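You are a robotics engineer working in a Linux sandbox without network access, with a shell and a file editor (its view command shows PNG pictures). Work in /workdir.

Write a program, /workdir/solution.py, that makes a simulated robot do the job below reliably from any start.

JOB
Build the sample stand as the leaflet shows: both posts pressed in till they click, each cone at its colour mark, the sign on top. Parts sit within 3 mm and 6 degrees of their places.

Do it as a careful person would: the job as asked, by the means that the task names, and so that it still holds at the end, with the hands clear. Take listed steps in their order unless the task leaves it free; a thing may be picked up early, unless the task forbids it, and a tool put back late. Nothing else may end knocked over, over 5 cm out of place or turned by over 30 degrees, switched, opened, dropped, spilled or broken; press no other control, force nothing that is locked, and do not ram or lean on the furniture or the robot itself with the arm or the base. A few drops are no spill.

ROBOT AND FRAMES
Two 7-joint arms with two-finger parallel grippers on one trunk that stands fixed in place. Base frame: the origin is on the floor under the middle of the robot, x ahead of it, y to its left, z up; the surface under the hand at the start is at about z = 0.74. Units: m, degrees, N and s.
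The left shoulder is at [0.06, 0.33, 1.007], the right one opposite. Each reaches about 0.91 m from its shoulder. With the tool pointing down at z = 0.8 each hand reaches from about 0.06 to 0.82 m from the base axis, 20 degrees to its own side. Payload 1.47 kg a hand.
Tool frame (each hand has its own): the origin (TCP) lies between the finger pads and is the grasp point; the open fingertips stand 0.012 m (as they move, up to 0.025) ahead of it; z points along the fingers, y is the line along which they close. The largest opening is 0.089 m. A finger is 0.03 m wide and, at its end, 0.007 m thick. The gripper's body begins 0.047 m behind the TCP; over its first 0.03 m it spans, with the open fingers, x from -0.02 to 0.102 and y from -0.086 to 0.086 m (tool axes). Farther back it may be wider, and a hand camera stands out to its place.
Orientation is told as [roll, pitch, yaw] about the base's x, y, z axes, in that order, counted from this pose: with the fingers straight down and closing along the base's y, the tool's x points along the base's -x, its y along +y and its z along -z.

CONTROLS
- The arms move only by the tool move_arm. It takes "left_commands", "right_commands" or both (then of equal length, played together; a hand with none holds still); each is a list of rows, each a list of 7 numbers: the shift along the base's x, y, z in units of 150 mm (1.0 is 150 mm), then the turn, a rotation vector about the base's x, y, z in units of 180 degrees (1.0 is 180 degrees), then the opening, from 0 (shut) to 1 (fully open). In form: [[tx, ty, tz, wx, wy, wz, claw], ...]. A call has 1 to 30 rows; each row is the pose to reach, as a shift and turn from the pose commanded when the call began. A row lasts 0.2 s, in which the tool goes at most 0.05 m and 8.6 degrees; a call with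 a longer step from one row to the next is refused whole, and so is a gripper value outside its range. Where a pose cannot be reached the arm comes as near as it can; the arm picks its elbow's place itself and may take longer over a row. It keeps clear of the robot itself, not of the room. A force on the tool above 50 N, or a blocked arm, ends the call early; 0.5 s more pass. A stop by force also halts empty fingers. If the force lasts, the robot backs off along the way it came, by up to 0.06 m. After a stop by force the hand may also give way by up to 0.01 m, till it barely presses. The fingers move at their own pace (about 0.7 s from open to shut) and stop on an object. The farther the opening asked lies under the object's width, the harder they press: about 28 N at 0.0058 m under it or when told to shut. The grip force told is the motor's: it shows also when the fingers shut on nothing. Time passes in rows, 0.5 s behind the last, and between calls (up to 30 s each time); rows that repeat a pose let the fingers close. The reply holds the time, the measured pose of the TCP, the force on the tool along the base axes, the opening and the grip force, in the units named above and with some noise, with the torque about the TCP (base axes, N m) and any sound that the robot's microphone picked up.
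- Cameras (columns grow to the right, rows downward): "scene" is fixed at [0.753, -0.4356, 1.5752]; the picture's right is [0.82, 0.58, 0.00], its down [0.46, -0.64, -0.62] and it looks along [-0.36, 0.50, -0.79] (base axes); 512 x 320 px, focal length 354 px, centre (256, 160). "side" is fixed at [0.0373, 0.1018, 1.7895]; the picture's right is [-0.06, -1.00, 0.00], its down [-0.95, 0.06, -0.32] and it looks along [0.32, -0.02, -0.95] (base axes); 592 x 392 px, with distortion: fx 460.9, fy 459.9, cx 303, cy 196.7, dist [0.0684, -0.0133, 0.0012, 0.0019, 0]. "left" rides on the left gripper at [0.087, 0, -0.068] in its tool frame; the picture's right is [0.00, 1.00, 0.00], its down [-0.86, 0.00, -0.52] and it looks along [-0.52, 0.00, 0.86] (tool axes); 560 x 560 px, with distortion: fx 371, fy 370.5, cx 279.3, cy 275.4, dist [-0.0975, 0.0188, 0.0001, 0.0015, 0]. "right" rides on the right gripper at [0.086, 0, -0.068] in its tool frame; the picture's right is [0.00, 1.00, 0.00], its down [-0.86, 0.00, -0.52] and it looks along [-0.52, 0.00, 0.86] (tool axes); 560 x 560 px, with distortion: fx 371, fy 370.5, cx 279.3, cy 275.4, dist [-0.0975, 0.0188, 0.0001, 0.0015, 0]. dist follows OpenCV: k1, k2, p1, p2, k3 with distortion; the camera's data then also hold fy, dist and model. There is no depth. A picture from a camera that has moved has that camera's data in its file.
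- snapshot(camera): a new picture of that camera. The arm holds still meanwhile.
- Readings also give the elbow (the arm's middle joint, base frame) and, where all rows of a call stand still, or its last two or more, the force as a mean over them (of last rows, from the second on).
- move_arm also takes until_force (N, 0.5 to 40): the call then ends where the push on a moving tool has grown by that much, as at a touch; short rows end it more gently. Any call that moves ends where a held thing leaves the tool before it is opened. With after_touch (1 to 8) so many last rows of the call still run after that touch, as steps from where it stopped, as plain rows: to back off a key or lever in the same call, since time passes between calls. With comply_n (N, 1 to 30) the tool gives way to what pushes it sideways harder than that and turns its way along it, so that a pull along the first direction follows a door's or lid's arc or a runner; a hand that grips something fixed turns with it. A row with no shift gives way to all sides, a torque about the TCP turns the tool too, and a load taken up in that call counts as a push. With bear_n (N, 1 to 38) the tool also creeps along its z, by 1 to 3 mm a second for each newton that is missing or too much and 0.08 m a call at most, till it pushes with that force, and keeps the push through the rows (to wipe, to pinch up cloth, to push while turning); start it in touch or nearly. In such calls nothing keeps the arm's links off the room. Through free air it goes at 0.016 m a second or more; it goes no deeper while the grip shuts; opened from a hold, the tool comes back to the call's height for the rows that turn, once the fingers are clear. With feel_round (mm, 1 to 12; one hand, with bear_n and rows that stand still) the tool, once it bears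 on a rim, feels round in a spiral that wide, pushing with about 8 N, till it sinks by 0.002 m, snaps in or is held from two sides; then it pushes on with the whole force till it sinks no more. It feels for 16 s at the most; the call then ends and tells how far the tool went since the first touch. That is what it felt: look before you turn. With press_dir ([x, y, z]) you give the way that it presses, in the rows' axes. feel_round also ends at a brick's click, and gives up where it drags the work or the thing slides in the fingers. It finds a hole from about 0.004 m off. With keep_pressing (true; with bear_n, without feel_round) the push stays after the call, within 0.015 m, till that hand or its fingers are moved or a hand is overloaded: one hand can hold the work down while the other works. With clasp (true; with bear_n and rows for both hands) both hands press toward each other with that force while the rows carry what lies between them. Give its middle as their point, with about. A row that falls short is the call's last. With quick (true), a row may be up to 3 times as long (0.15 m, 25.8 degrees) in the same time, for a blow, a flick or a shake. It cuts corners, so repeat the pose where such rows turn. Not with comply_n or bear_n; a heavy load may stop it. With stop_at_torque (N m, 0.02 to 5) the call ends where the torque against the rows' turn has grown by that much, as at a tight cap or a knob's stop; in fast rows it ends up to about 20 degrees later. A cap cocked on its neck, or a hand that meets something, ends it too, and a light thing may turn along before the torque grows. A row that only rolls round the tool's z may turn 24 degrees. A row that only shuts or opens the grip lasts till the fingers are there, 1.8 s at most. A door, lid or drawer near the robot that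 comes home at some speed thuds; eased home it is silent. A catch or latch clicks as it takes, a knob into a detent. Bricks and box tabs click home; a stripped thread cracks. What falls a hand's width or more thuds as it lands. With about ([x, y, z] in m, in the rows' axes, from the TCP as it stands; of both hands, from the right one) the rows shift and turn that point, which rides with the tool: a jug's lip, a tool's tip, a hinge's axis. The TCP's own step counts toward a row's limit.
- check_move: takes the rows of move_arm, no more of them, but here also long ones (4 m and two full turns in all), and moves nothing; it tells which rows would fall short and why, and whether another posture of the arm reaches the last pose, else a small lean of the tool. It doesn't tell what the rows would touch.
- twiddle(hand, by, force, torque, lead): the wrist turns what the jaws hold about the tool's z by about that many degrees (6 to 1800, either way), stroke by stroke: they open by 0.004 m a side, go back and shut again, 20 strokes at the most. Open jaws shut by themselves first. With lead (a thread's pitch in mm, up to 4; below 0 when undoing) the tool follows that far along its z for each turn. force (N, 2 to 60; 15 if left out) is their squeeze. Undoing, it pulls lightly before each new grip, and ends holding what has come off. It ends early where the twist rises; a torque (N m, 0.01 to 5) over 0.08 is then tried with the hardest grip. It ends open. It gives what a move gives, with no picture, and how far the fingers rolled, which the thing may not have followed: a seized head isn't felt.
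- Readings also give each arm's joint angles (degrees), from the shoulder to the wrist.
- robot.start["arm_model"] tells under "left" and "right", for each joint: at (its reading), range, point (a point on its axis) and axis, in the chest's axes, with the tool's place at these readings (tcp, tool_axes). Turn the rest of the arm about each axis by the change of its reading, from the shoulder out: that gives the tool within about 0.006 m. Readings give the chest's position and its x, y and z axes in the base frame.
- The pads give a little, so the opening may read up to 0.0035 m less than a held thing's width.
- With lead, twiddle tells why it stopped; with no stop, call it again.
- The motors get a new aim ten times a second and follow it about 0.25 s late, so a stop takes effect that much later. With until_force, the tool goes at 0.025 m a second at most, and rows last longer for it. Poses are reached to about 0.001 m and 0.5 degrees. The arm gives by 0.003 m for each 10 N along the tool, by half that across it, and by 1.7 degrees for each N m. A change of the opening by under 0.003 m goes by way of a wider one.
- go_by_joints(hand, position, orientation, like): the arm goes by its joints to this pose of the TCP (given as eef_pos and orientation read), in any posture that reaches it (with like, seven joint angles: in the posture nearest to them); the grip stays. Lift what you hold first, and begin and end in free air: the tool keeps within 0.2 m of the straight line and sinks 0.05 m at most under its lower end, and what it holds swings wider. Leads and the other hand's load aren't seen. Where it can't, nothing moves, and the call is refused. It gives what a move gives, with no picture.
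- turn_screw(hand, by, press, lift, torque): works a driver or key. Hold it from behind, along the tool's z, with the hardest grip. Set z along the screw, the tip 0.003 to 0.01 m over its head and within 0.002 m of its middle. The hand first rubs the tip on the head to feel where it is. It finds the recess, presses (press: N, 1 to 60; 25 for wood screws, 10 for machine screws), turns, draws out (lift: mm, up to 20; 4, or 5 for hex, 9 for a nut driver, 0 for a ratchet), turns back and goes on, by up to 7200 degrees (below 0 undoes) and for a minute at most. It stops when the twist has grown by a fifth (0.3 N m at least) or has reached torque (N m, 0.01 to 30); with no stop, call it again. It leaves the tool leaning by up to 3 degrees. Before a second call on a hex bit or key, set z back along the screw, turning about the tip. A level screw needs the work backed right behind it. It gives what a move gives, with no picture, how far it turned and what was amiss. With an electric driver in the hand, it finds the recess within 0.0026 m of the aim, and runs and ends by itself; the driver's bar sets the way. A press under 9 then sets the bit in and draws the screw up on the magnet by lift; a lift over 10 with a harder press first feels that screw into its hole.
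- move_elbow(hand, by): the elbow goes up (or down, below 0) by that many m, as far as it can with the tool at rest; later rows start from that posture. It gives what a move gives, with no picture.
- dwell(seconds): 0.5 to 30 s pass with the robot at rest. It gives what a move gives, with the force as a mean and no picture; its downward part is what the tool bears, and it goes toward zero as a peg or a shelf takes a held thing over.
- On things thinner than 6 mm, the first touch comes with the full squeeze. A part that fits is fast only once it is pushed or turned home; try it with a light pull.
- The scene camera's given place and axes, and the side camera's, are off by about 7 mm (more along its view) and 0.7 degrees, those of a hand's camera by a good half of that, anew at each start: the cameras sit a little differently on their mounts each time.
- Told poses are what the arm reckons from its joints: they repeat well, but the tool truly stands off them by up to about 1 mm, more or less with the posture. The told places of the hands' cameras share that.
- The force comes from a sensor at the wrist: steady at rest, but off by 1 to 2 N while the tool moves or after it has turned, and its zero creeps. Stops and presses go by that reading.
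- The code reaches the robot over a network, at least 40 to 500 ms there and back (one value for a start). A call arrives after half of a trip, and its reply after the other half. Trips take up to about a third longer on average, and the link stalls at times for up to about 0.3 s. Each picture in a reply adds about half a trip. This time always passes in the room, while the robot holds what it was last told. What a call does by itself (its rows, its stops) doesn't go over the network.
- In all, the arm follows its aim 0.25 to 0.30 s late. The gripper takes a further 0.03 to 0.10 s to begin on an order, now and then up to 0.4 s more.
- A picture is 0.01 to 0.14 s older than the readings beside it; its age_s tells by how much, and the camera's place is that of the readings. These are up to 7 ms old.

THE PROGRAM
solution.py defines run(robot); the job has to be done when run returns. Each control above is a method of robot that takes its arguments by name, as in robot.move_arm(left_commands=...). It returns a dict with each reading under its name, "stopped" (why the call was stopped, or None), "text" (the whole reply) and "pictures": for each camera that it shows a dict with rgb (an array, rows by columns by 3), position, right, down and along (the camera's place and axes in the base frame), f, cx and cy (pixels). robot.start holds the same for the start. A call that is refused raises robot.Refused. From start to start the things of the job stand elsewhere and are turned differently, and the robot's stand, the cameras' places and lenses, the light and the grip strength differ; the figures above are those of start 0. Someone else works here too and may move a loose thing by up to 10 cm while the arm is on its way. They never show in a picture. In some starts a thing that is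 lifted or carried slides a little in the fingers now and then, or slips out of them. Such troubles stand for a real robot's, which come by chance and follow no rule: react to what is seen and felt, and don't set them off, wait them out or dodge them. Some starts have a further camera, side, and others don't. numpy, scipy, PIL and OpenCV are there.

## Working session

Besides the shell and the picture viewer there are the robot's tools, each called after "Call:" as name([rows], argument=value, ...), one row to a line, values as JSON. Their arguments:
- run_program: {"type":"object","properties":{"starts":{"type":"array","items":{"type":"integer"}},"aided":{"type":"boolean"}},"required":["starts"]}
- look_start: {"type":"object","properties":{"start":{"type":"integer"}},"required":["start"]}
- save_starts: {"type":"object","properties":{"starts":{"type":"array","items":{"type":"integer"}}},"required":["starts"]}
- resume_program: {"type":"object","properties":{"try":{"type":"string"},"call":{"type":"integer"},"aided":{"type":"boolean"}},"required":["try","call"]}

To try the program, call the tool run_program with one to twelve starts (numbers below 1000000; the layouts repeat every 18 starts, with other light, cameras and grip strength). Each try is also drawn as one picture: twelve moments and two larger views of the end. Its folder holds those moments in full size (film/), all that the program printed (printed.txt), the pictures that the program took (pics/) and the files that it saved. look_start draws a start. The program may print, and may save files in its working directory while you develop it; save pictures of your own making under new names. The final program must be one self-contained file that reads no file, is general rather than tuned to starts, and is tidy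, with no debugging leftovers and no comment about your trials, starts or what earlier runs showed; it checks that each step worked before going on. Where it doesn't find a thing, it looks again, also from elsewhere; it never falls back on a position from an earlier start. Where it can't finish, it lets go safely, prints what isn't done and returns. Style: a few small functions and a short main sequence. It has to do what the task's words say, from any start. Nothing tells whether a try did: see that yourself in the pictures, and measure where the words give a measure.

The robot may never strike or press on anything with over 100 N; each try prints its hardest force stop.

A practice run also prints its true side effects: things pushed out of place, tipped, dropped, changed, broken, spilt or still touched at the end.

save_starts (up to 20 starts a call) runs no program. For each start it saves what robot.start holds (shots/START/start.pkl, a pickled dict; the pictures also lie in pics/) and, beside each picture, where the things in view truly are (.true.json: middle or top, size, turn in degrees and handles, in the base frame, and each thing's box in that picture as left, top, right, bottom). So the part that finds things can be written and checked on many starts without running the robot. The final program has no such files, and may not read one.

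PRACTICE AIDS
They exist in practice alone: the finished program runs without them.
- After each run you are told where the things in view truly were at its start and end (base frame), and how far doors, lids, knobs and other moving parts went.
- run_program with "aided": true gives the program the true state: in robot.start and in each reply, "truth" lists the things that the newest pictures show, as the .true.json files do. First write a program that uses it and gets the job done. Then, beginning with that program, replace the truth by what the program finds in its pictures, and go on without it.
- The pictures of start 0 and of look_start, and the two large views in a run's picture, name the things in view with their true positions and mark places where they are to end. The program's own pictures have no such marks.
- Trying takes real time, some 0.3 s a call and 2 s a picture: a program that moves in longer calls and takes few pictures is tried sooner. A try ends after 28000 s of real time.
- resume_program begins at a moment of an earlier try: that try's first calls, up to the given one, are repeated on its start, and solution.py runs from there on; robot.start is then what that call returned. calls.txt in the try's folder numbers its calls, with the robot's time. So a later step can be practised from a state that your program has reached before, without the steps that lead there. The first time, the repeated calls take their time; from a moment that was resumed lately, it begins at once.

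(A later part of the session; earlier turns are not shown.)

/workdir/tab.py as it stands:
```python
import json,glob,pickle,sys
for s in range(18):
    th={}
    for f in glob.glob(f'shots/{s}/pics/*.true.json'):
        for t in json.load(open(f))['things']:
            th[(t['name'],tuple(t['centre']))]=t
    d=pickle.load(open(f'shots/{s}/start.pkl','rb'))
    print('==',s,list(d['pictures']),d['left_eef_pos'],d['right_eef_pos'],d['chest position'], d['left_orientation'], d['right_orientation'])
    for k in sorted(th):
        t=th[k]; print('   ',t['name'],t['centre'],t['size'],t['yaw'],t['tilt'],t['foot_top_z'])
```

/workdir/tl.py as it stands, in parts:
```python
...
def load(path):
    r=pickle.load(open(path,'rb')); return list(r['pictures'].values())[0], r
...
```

```bash
cd /workdir; cat dv.py; echo ------; cat t4.py; echo ------; cat lib0.py; echo -----; cat mont.py; echo ----; python tab.py | head -60; ls runs runs/*
```

```text
import glob,json,pickle,sys,time,os
exec(''.join(open(f).read() for f in sorted(glob.glob('/workdir/src/[a-y]_*.py'))))
R0=np.diag([-1.,1,-1])
def toolpose(r,h):
    T=np.eye(4); T[:3,:3]=Rotation.from_euler('xyz',r[h+'_orientation'],degrees=True).as_matrix()@R0; T[:3,3]=r[h+'_eef_pos']; return T
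def loadp(path):
    r=pickle.load(open(path,'rb')); h,p=list(r['pictures'].items())[0]; q=r['readings']
    P=Picture(p,toolpose(q,h),q[h+'_opening']); P.raw=p['rgb']; P.truth=r.get('truth'); return P
def loads(s,h):
    r=pickle.load(open(f'/workdir/shots/{s}/start.pkl','rb')); p=r['pictures'][h]
    P=Picture(p,toolpose(r,h),r[h+'_opening']); P.raw=p['rgb']; th={}
    for f in glob.glob(f'/workdir/shots/{s}/pics/*.true.json'):
        for t in json.load(open(f))['things']: th[(t['name'],tuple(t['centre']))]=t
    P.truth=list(th.values()); return P
def draw(P,items,k=1,flip=True,col=(0,255,255),label=''):
    im=cv2.resize(np.ascontiguousarray(P.raw[...,::-1]),None,fx=k,fy=k,interpolation=cv2.INTER_CUBIC)
    for sh,T in items:
        pts,px,n=P.outline(sh,T); ok=P.shows(apply(T,pts)) if sh is not P.fingers else np.ones(len(pts),bool)
        for u,o in zip(px,ok):
            if abs(u).max()<2000: cv2.circle(im,tuple(int(v) for v in ((u+0.5)*k-0.5)*16),10*(1+(k>1)),col if o else (255,0,0),-1,cv2.LINE_AA,4)
    im=im[::-1,::-1].copy() if flip else im
    cv2.putText(im,label,(5,im.shape[0]-8),0,0.55,(255,255,0),1)
    return im
def sheet(ims,n=3,path='/workdir/v/a.png',s=1):
    ims=list(ims)
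    while len(ims)%n: ims.append(ims[0]*0)
    im=np.vstack([np.hstack(ims[i:i+n]) for i in range(0,len(ims),n)])
    cv2.imwrite(path,cv2.resize(im,None,fx=s,fy=s,interpolation=cv2.INTER_AREA))
------
from dv import *
NAMES={'base':'slate stand base','plate':'white hole plate','sign':'header sign','post':'wooden post','cone':'cone','coneL':'cone','leaf':'stand leaflet'}
MODES={'base':(BASE,pose((0,0,.01)),range(0,360,8)),'plate':(PLATE,pose((0,0,.016)),range(0,180,6)),'sign':(SIGN,pose((0,0,.03)),range(0,180,6)),'post':(POST,pose((0,0,.0875)),[0]),'cone':(CONE,pose((0,0,.05)),[0]),'coneL':(CONE,pose((0,0,.016),(0,83.6,0)),range(0,360,12)),'leaf':(LEAFLET,pose((0,0,.1245)),range(-120,-59,4))}
for s in map(int,sys.argv[1:]):
  T=loads(s,'left').truth
  for v in ('leftA','rightA','leftD','rightB'):
    p=loadp(f'runs/006_start{s}/{v}.pkl'); line=f'{s} {v}: '
    T=T+[t for t in p.truth if not any(t['centre']==u['centre'] for u in T)]
    for m,(sh,rest,yaws) in MODES.items():
        t0=time.time(); res=[]
        for f in sweep(p,sh,rest,list(yaws),8):
            f,q,n=fit(p,sh,f,[.006,.006,.004,1,1,3]); tot=len(p.outline(sh,f)[0])
            good=[t for t in T if NAMES[m] in t['name'] and norm(np.array(t['centre'])-f[:3,3])<0.025 and (t['tilt']>45)==(m=='coneL')]
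            res.append((q,n/tot,tuple(good[0]['centre']) if good else None))
        want=[tuple(t['centre']) for t in T if NAMES[m] in t['name'] and (t['tilt']>45)==(m=='coneL') and p.shows(np.array([t['centre']]))[0]]
        tr=[max([r for r in res if r[2]==w] or [(0,0)])[:2] for w in want]
        fa=max([r[:2] for r in res if r[2] is None and r[1]>0.5] or [(0,0)])
        line+=f"{m} "+','.join(f'{a:.2f}/{b:.1f}' for a,b in tr)+f' F{fa[0]:.2f} ({time.time()-t0:.0f}s)| '
    print(line,flush=True)
------
import numpy as np, cv2, pickle, json
from scipy.spatial.transform import Rotation as Rot
R0=np.diag([-1.,1,-1])
def ori(r=0,p=0,y=0): return Rot.from_euler('xyz',[r,p,y],degrees=True).as_matrix()@R0
class Bot:
    def __init__(s,robot):
        s.r=robot; s.last=robot.start; s.grip={h:min(1,robot.start[h+'_opening']/0.0888) for h in('left','right')}; s.n=0
    def pose(s,h): return np.array(s.last[h+'_eef_pos']),ori(*s.last[h+'_orientation'])
    def go(s,h,p=None,R=None,g=None,step=0.04,hold=2,say='',**kw):
        p0,Ra=s.pose(h)
        if p is None and R is None: d=np.zeros(3); w=np.zeros(3); p=p0; R=Ra
        else:
            p=p0 if p is None else np.array(p,float); R=Ra if R is None else R
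            d=p-p0; w=Rot.from_matrix(R@Ra.T).as_rotvec()
        if g is not None: s.grip[h]=g
        n=int(max(1,np.ceil(np.linalg.norm(d)/step),np.ceil(np.degrees(np.linalg.norm(w))/8)))
        if n+hold>30:
            s.go(h,p0+d/2,Rot.from_rotvec(w/2).as_matrix()@Ra,step=step,**kw); return s.go(h,p,R,step=step,hold=hold,**kw)
        rows=[[*(d*min(i,n)/n/0.15),*(w*min(i,n)/n/np.pi),s.grip[h]] for i in range(1,n+1+hold)]
        s.last=r=s.r.move_arm(**{h+'_commands':[[float(x) for x in r] for r in rows]},**kw)
        p1,R1=s.pose(h)
        extra=[l for l in r['text'].split('\n') if not l.startswith(('left','right','chest','clock'))]
        print(f"{r['clock']:.1f} {h} {say} to",p.round(4),'err mm',((p1-p)*1e3).round(1),'deg',np.degrees(Rot.from_matrix(R1@R.T).as_rotvec()).round(1),'F',r[h+'_wrist_force'],'T',r[h+'_ft_torque'],'w',r[h+'_opening'],r[h+'_finger_force'],extra)
        return s.last
    def fine(s,h,p,R,n=2,**kw):
        for i in range(n): s.go(h,p,R,**kw)
    def snap(s,c,name):
        r=s.r.snapshot(camera=c); r=dict(r); r["readings"]=dict(s.last)
        pickle.dump(dict(r),open(name+'.pkl','wb')); cv2.imwrite(name+'.png',r['pictures'][c]['rgb'][...,::-1]); return r['pictures'][c]
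-----
import cv2,numpy as np,sys
d=sys.argv[1]; names=sys.argv[2:]
ims=[]
for n in names:
    im=cv2.imread(d+'/'+n+'.png')
    if im.shape[0]==im.shape[1]: im=im[::-1,::-1].copy()
    c=np.zeros((560,560,3),np.uint8); s=560/max(im.shape[:2]); im=cv2.resize(im,None,fx=s,fy=s); c[:im.shape[0],:im.shape[1]]=im
    cv2.putText(c,n,(5,550),0,0.6,(0,255,255),1); ims.append(c)
while len(ims)%3: ims.append(ims[0]*0)
cv2.imwrite('v/a.png',np.vstack([np.hstack(ims[i:i+3]) for i in range(0,len(ims),3)]))
----
== 0 ['scene', 'right', 'left', 'side'] [0.5045, 0.4196, 1.0249] [0.4574, -0.0701, 1.0477] [0.0, -0.0001, 1.007] [0.0, 0.0, 0.1] [0.0, 0.0, 0.0]
    blue tape gun [0.399, 0.729, 0.769] [0.307, 0.125, 0.058] 10.0 0 [0.74, 0.798]
    cream sample cone [0.415, -0.102, 0.802] [0.054, 0.054, 0.1] 120.0 0 [0.752, 0.852]
    green sample cone [0.599, -0.086, 0.79] [0.054, 0.054, 0.1] -110.0 0 [0.74, 0.84]
    header sign [0.279, -0.019, 0.778] [0.248, 0.022, 0.052] 71.0 0 [0.752, 0.804]
    red sample cone [0.444, -0.27, 0.761] [0.054, 0.054, 0.1] -160.0 84 [0.723, 0.799]
    sample kit board [0.405, 0.12, 0.754] [0.62, 0.34, 0.028] -90.0 0 [0.74, 0.768]
    slate stand base [0.435, 0.12, 0.762] [0.256, 0.08, 0.02] -90.0 0 [0.752, 0.772]
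    stand leaflet [0.724, 0.243, 0.873] [0.42, 0.193, 0.265] -85.0 0 [0.74, 1.005]
    white hole plate [0.29, 0.26, 0.768] [0.248, 0.058, 0.008] -90.0 0 [0.764, 0.772]
    wooden post [0.405, 0.31, 0.835] [0.022, 0.022, 0.163] -90.0 0 [0.754, 0.917]
    wooden post [0.495, 0.31, 0.835] [0.022, 0.022, 0.163] -90.0 0 [0.754, 0.917]
== 1 ['scene', 'right', 'left', 'side'] [0.3794, 0.0984, 1.0841] [0.4139, -0.2071, 1.0515] [0.0, 0.0001, 1.007] [0.0, 0.0, 0.1] [0.0, -0.1, 0.0]
    cream sample cone [0.406, -0.26, 0.802] [0.054, 0.054, 0.1] 36.0 0 [0.752, 0.852]
    green sample cone [0.557, -0.242, 0.802] [0.054, 0.054, 0.1] -5.0 0 [0.752, 0.852]
    header sign [0.29, -0.18, 0.778] [0.248, 0.022, 0.052] -90.0 0 [0.752, 0.804]
    red sample cone [0.469, -0.361, 0.79] [0.054, 0.054, 0.1] -24.0 0 [0.74, 0.84]
    sample kit board [0.405, -0.03, 0.754] [0.62, 0.34, 0.028] -90.0 0 [0.74, 0.768]
    slate stand base [0.435, -0.03, 0.762] [0.256, 0.08, 0.02] -90.0 0 [0.752, 0.772]
    stand leaflet [0.727, 0.079, 0.873] [0.42, 0.193, 0.265] -85.0 0 [0.74, 1.005]
    white hole plate [0.29, 0.11, 0.768] [0.248, 0.058, 0.008] -90.0 0 [0.764, 0.772]
    wooden post [0.405, 0.16, 0.835] [0.022, 0.022, 0.163] -90.0 0 [0.754, 0.917]
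    wooden post [0.495, 0.16, 0.835] [0.022, 0.022, 0.163] -90.0 0 [0.754, 0.917]
== 2 ['scene', 'right', 'left', 'side'] [0.456, 0.2781, 1.0039] [0.482, -0.0864, 1.0483] [-0.0, -0.0001, 1.0069] [0.0, 0.0, 0.0] [0.0, 0.0, 0.0]
    cream sample cone [0.468, -0.141, 0.802] [0.054, 0.054, 0.1] -38.0 0 [0.752, 0.852]
    green sample cone [0.588, -0.12, 0.802] [0.054, 0.054, 0.1] -153.0 0 [0.752, 0.852]
    header sign [0.39, -0.03, 0.778] [0.248, 0.022, 0.052] -90.0 0 [0.752, 0.804]
    red sample cone [0.54, -0.242, 0.79] [0.054, 0.054, 0.1] 45.0 0 [0.74, 0.84]
    sample kit board [0.505, 0.12, 0.754] [0.62, 0.34, 0.028] -90.0 0 [0.74, 0.768]
    slate stand base [0.535, 0.12, 0.762] [0.256, 0.08, 0.02] -90.0 0 [0.752, 0.772]
    stand leaflet [0.803, 0.161, 0.873] [0.42, 0.193, 0.265] -94.0 0 [0.74, 1.005]
    white hole plate [0.39, 0.26, 0.768] [0.248, 0.058, 0.008] -90.0 0 [0.764, 0.772]
    wooden post [0.505, 0.31, 0.835] [0.022, 0.022, 0.163] -90.0 0 [0.754, 0.917]
    wooden post [0.595, 0.31, 0.835] [0.022, 0.022, 0.163] -90.0 0 [0.754, 0.917]
== 3 ['scene', 'right', 'left', 'side'] [0.3782, 0.2661, 1.1007] [0.3863, -0.0657, 1.0655] [-0.0001, -0.0001, 1.0069] [-0.1, -0.1, -0.1] [0.0, 0.0, 0.0]
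    cream sample cone [0.385, -0.12, 0.802] [0.054, 0.054, 0.1] -90.0 0 [0.752, 0.852]
    green sample cone [0.649, -0.121, 0.761] [0.054, 0.054, 0.1] 93.0 84 [0.721, 0.802]
    header sign [0.309, -0.096, 0.778] [0.248, 0.022, 0.052] 100.0 0 [0.752, 0.804]
    red sample cone [0.473, -0.148, 0.802] [0.054, 0.054, 0.1] 12.0 0 [0.752, 0.852]
    sample kit board [0.405, 0.07, 0.754] [0.62, 0.34, 0.028] -90.0 0 [0.74, 0.768]
    slate stand base [0.435, 0.07, 0.762] [0.256, 0.08, 0.02] -90.0 0 [0.752, 0.772]
    white hole plate [0.29, 0.21, 0.768] [0.248, 0.058, 0.008] -90.0 0 [0.764, 0.772]
    wooden post [0.405, 0.26, 0.835] [0.022, 0.022, 0.163] -90.0 0 [0.754, 0.917]
    wooden post [0.495, 0.26, 0.835] [0.022, 0.022, 0.163] -90.0 0 [0.754, 0.917]
== 4 ['scene', 'right', 'left', 'side'] [0.3868, 0.2549, 1.0805] [0.4406, -0.1423, 1.0368] [0.0, 0.0, 1.007] [0.1, -0.1, 0.2] [0.0, 0.0, 0.0]
    cream sample cone [0.385, -0.12, 0.802] [0.054, 0.054, 0.1] -90.0 0 [0.752, 0.852]
    green sample cone [0.522, -0.162, 0.802] [0.054, 0.054, 0.1] 94.0 0 [0.752, 0.852]
    header sign [0.29, -0.08, 0.778] [0.248, 0.022, 0.052] -90.0 0 [0.752, 0.804]
    red sample cone [0.445, -0.195, 0.802] [0.054, 0.054, 0.1] -90.0 0 [0.752, 0.852]
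    sample kit board [0.405, 0.07, 0.754] [0.62, 0.34, 0.028] -90.0 0 [0.74, 0.768]
    slate stand base [0.435, 0.07, 0.762] [0.256, 0.08, 0.02] -90.0 0 [0.752, 0.772]
    stand leaflet [0.717, 0.137, 0.873] [0.42, 0.193, 0.265] -95.0 0 [0.74, 1.005]
    white hole plate [0.29, 0.21, 0.768] [0.248, 0.058, 0.008] -90.0 0 [0.764, 0.772]
    wooden post [0.405, 0.26, 0.835] [0.022, 0.022, 0.163] -90.0 0 [0.754, 0.917]
    wooden post [0.495, 0.26, 0.835] [0.022, 0.022, 0.163] -90.0 0 [0.754, 0.917]
== 5 ['scene', 'right', 'left', 'side'] [0.3804, 0.0923, 1.1027] [0.5787, -0.3106, 1.0199] [-0.0001, -0.0001, 1.007] [0.0, 0.0, 0.0] [0.0, 0.0, -0.1]
    cream sample cone [0.385, -0.22, 0.802] [0.054, 0.054, 0.1] -90.0 0 [0.752, 0.852]
    green sample cone [0.553, -0.233, 0.802] [0.054, 0.054, 0.1] -75.0 0 [0.752, 0.852]
    header sign [0.29, -0.18, 0.778] [0.248, 0.022, 0.052] -90.0 0 [0.752, 0.804]
    red sample cone [0.463, -0.254, 0.802] [0.054, 0.054, 0.1] 32.0 0 [0.752, 0.852]
runs:
002_start4
003_start4
004_start4
005_start4
006_start0
006_start13
006_start16
006_start17
006_start2
006_start3
006_start8
006_start9

runs/002_start4:
calls.txt
film
film.png
leaf1.pkl
leaf1.png
pics
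printed.txt
solution.py

runs/003_start4:
base.pkl
base.png
calls.txt
cones.pkl
cones.png
film
film.png
leaf1.pkl
leaf1.png
leaf2.pkl
leaf2.png
leaf3.pkl
leaf3.png
leaf4.pkl
leaf4.png
leaf5.pkl
leaf5.png
pics
plate.pkl
plate.png
post.pkl
post.png
printed.txt
sign.pkl
sign.png
sign2.pkl
sign2.png
solution.py

runs/004_start4:
calls.txt
coneA.pkl
coneA.png
film
film.png
heldA.pkl
heldA.png
heldB.pkl
heldB.png
ins0.pkl
ins0.png
ins1.pkl
ins1.png
ins2.pkl
ins2.png
ins3.pkl
ins3.png
ins4.pkl
ins4.png
pics
postA.pkl
postA.png
postB.pkl
postB.png
postC.pkl
postC.png
postD.pkl
postD.png
postE.pkl
postE.png
postF.pkl
postF.png
postG.pkl
postG.png
printed.txt
solution.py
x1.pkl
x1.png

runs/005_start4:
calls.txt
cream0.pkl
cream0.png
cream1.pkl
cream1.png
cream2.pkl
cream2.png
cream3.pkl
cream3.png
cream4.pkl
cream4.png
cream5.pkl
cream5.png
end.pkl
end.png
film
film.png
green0.pkl
green0.png
green1.pkl
green1.png
green2.pkl
green2.png
green3.pkl
green3.png
green4.pkl
green4.png
green5.pkl
green5.png
pics
pl0.pkl
pl0.png
pl1.pkl
pl1.png
pl2.pkl
pl2.png
pl3.pkl
pl3.png
pl4.pkl
pl4.png
pl5.pkl
pl5.png
pl6.pkl
pl6.png
pl7.pkl
pl7.png
pl8.pkl
pl8.png
posts0.pkl
posts0.png
posts90.pkl
posts90.png
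printed.txt
red0.pkl
red0.png
red1.pkl
red1.png
red2.pkl
red2.png
red3.pkl
red3.png
red4.pkl
red4.png
red5.pkl
red5.png
s0.pkl
s0.png
s1.pkl
s1.png
s2.pkl
s2.png
s3.pkl
s3.png
s4.pkl
s4.png
s5.pkl
s5.png
s6.pkl
s6.png
solution.py

runs/006_start0:
calls.txt
film
film.png
leftA.pkl
leftA.png
leftB.pkl
leftB.png
leftC.pkl
leftC.png
leftD.pkl
leftD.png
pics
printed.txt
rightA.pkl
rightA.png
rightB.pkl
rightB.png
rightC.pkl
rightC.png
rightD.pkl
rightD.png
solution.py

runs/006_start13:
calls.txt
film
film.png
leftA.pkl
leftA.png
leftB.pkl
leftB.png
leftC.pkl
leftC.png
leftD.pkl
leftD.png
pics
printed.txt
rightA.pkl
rightA.png
rightB.pkl
rightB.png
rightC.pkl
rightC.png
rightD.pkl
rightD.png
solution.py

runs/006_start16:
calls.txt
film
film.png
leftA.pkl
leftA.png
leftB.pkl
leftB.png
leftC.pkl
leftC.png
leftD.pkl
leftD.png
pics
printed.txt
rightA.pkl
rightA.png
rightB.pkl
rightB.png
rightC.pkl
rightC.png
rightD.pkl
rightD.png
solution.py

runs/006_start17:
calls.txt
film
film.png
leftA.pkl
leftA.png
leftB.pkl
leftB.png
leftC.pkl
leftC.png
leftD.pkl
leftD.png
pics
printed.txt
rightA.pkl
rightA.png
rightB.pkl
rightB.png
rightC.pkl
rightC.png
rightD.pkl
rightD.png
solution.py

runs/006_start2:
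calls.txt
film
film.png
leftA.pkl
leftA.png
leftB.pkl
leftB.png
leftC.pkl
leftC.png
leftD.pkl
leftD.png
pics
printed.txt
rightA.pkl
rightA.png
rightB.pkl
rightB.png
rightC.pkl
rightC.png
rightD.pkl
rightD.png
solution.py

runs/006_start3:
calls.txt
film
film.png
leftA.pkl
leftA.png
leftB.pkl
leftB.png
leftC.pkl
leftC.png
leftD.pkl
leftD.png
pics
printed.txt
rightA.pkl
rightA.png
rightB.pkl
rightB.png
rightC.pkl
rightC.png
rightD.pkl
rightD.png
solution.py

runs/006_start8:
calls.txt
film
film.png
leftA.pkl
leftA.png
leftB.pkl
leftB.png
leftC.pkl
leftC.png
leftD.pkl
leftD.png
pics
printed.txt
rightA.pkl
rightA.png
rightB.pkl
rightB.png
rightC.pkl
rightC.png
rightD.pkl
rightD.png
solution.py

runs/006_start9:
calls.txt
film
film.png
leftA.pkl
leftA.png
leftB.pkl
leftB.png
leftC.pkl
leftC.png
leftD.pkl
leftD.png
pics
printed.txt
rightA.pkl
rightA.png
rightB.pkl
rightB.png
rightC.pkl
rightC.png
rightD.pkl
rightD.png
solution.pyTraceback (most recent call last):
  File "/workdir/tab.py", line 10, in <module>
    t=th[k]; print('   ',t['name'],t['centre'],t['size'],t['yaw'],t['tilt'],t['foot_top_z'])
             ~~~~~^^^^^^^^^^^^^^^^^^^^^^^^^^^^^^^^^^^^^^^^^^^^^^^^^^^^^^^^^^^^^^^^^^^^^^^^^^
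BrokenPipeError: [Errno 32] Broken pipe
```

```bash
cd /workdir; python mont.py runs/006_start0 leftA rightA leftD rightD leftB rightB; cp v/a.png v/m0.png; python mont.py runs/006_start16 leftA rightA leftD rightD leftC rightC; cp v/a.png v/m16.png; python - <<'E'
import glob,json
for s in range(18):
    th={}
    for f in glob.glob(f'/workdir/shots/{s}/pics/*.true.json'):
        for t in json.load(open(f))['things']: th[(t['name'],tuple(t['centre']))]=t
    b=[t for t in th.values() if 'stand base' in t['name']][0]['centre']
    o=f'{s} base {b[:2]} '
    for k in sorted(th):
        t=th[k]
        if any(w in t['name'] for w in('cone','sign','leaflet')): o+=f"| {t['name'][:4]} {t['centre'][0]:.3f},{t['centre'][1]:.3f},{t['centre'][2]:.3f}"+(f" y{t['yaw']:.0f}" if 'cone' not in t['name'] or t['tilt']>20 else '')+(f" t{t['tilt']}" if t['tilt'] else '')+' '
    print(o)
E
```

```text
0 base [0.435, 0.12] | crea 0.415,-0.102,0.802 | gree 0.599,-0.086,0.790 | head 0.279,-0.019,0.778 y71 | red  0.444,-0.270,0.761 y-160 t84 | stan 0.724,0.243,0.873 y-85 
1 base [0.435, -0.03] | crea 0.406,-0.260,0.802 | gree 0.557,-0.242,0.802 | head 0.290,-0.180,0.778 y-90 | red  0.469,-0.361,0.790 | stan 0.727,0.079,0.873 y-85 
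2 base [0.535, 0.12] | crea 0.468,-0.141,0.802 | gree 0.588,-0.120,0.802 | head 0.390,-0.030,0.778 y-90 | red  0.540,-0.242,0.790 | stan 0.803,0.161,0.873 y-94 
3 base [0.435, 0.07] | crea 0.385,-0.120,0.802 | gree 0.649,-0.121,0.761 y93 t84 | head 0.309,-0.096,0.778 y100 | red  0.473,-0.148,0.802 
4 base [0.435, 0.07] | crea 0.385,-0.120,0.802 | gree 0.522,-0.162,0.802 | head 0.290,-0.080,0.778 y-90 | red  0.445,-0.195,0.802 | stan 0.717,0.137,0.873 y-95 
5 base [0.435, -0.03] | crea 0.385,-0.220,0.802 | gree 0.553,-0.233,0.802 | head 0.290,-0.180,0.778 y-90 | red  0.463,-0.254,0.802 | stan 0.741,-0.051,0.873 y-92 
6 base [0.535, 0.02] | crea 0.434,-0.210,0.802 | gree 0.629,-0.120,0.802 | head 0.353,-0.120,0.778 y-102 | red  0.531,-0.316,0.790 
7 base [0.435, 0.02] | crea 0.440,-0.175,0.802 | gree 0.545,-0.209,0.802 | head 0.290,-0.130,0.778 y-90 | red  0.474,-0.329,0.790 | stan 0.774,0.030,0.873 y-90 
8 base [0.435, -0.03] | crea 0.385,-0.220,0.802 | gree 0.567,-0.230,0.802 | head 0.304,-0.193,0.778 y-95 | red  0.478,-0.326,0.802 | stan 0.755,-0.109,0.873 y-92 
9 base [0.435, -0.08] | crea 0.344,-0.283,0.802 | gree 0.546,-0.264,0.802 | head 0.290,-0.230,0.778 y-90 | red  0.500,-0.456,0.761 y-163 t84 
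10 base [0.435, -0.03] | crea 0.365,-0.256,0.802 | gree 0.563,-0.263,0.802 | head 0.290,-0.180,0.778 y-90 | red  0.477,-0.328,0.802 | stan 0.731,-0.081,0.873 y-85 
11 base [0.435, -0.03] | crea 0.385,-0.220,0.802 | gree 0.568,-0.250,0.802 | head 0.311,-0.161,0.778 y-91 | red  0.471,-0.332,0.802 | stan 0.754,-0.015,0.873 y-93 
12 base [0.435, -0.08] | crea 0.346,-0.284,0.802 | gree 0.511,-0.345,0.802 | head 0.290,-0.230,0.778 y-90 | red  0.426,-0.409,0.790 | stan 0.718,-0.196,0.873 y-82 
13 base [0.485, -0.03] | crea 0.398,-0.280,0.802 | gree 0.616,-0.253,0.802 | head 0.340,-0.180,0.778 y-90 | red  0.478,-0.376,0.790 
14 base [0.435, 0.02] | crea 0.385,-0.170,0.802 | gree 0.570,-0.216,0.802 | head 0.290,-0.130,0.778 y-90 | red  0.486,-0.366,0.761 y121 t84 
15 base [0.435, 0.02] | crea 0.385,-0.170,0.802 | gree 0.568,-0.169,0.802 | head 0.290,-0.130,0.778 y-90 | red  0.445,-0.245,0.802 | stan 0.758,0.114,0.873 y-86 
16 base [0.435, 0.02] | crea 0.385,-0.170,0.802 | gree 0.644,-0.108,0.761 y108 t84 | head 0.290,-0.130,0.778 y-90 | red  0.471,-0.322,0.790 | stan 0.710,0.132,0.873 y-87 
17 base [0.435, 0.02] | crea 0.443,-0.170,0.802 | gree 0.593,-0.208,0.790 | head 0.290,-0.130,0.778 y-90 | red  0.465,-0.358,0.761 y-4 t84 | stan 0.751,0.035,0.873 y-86 
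```

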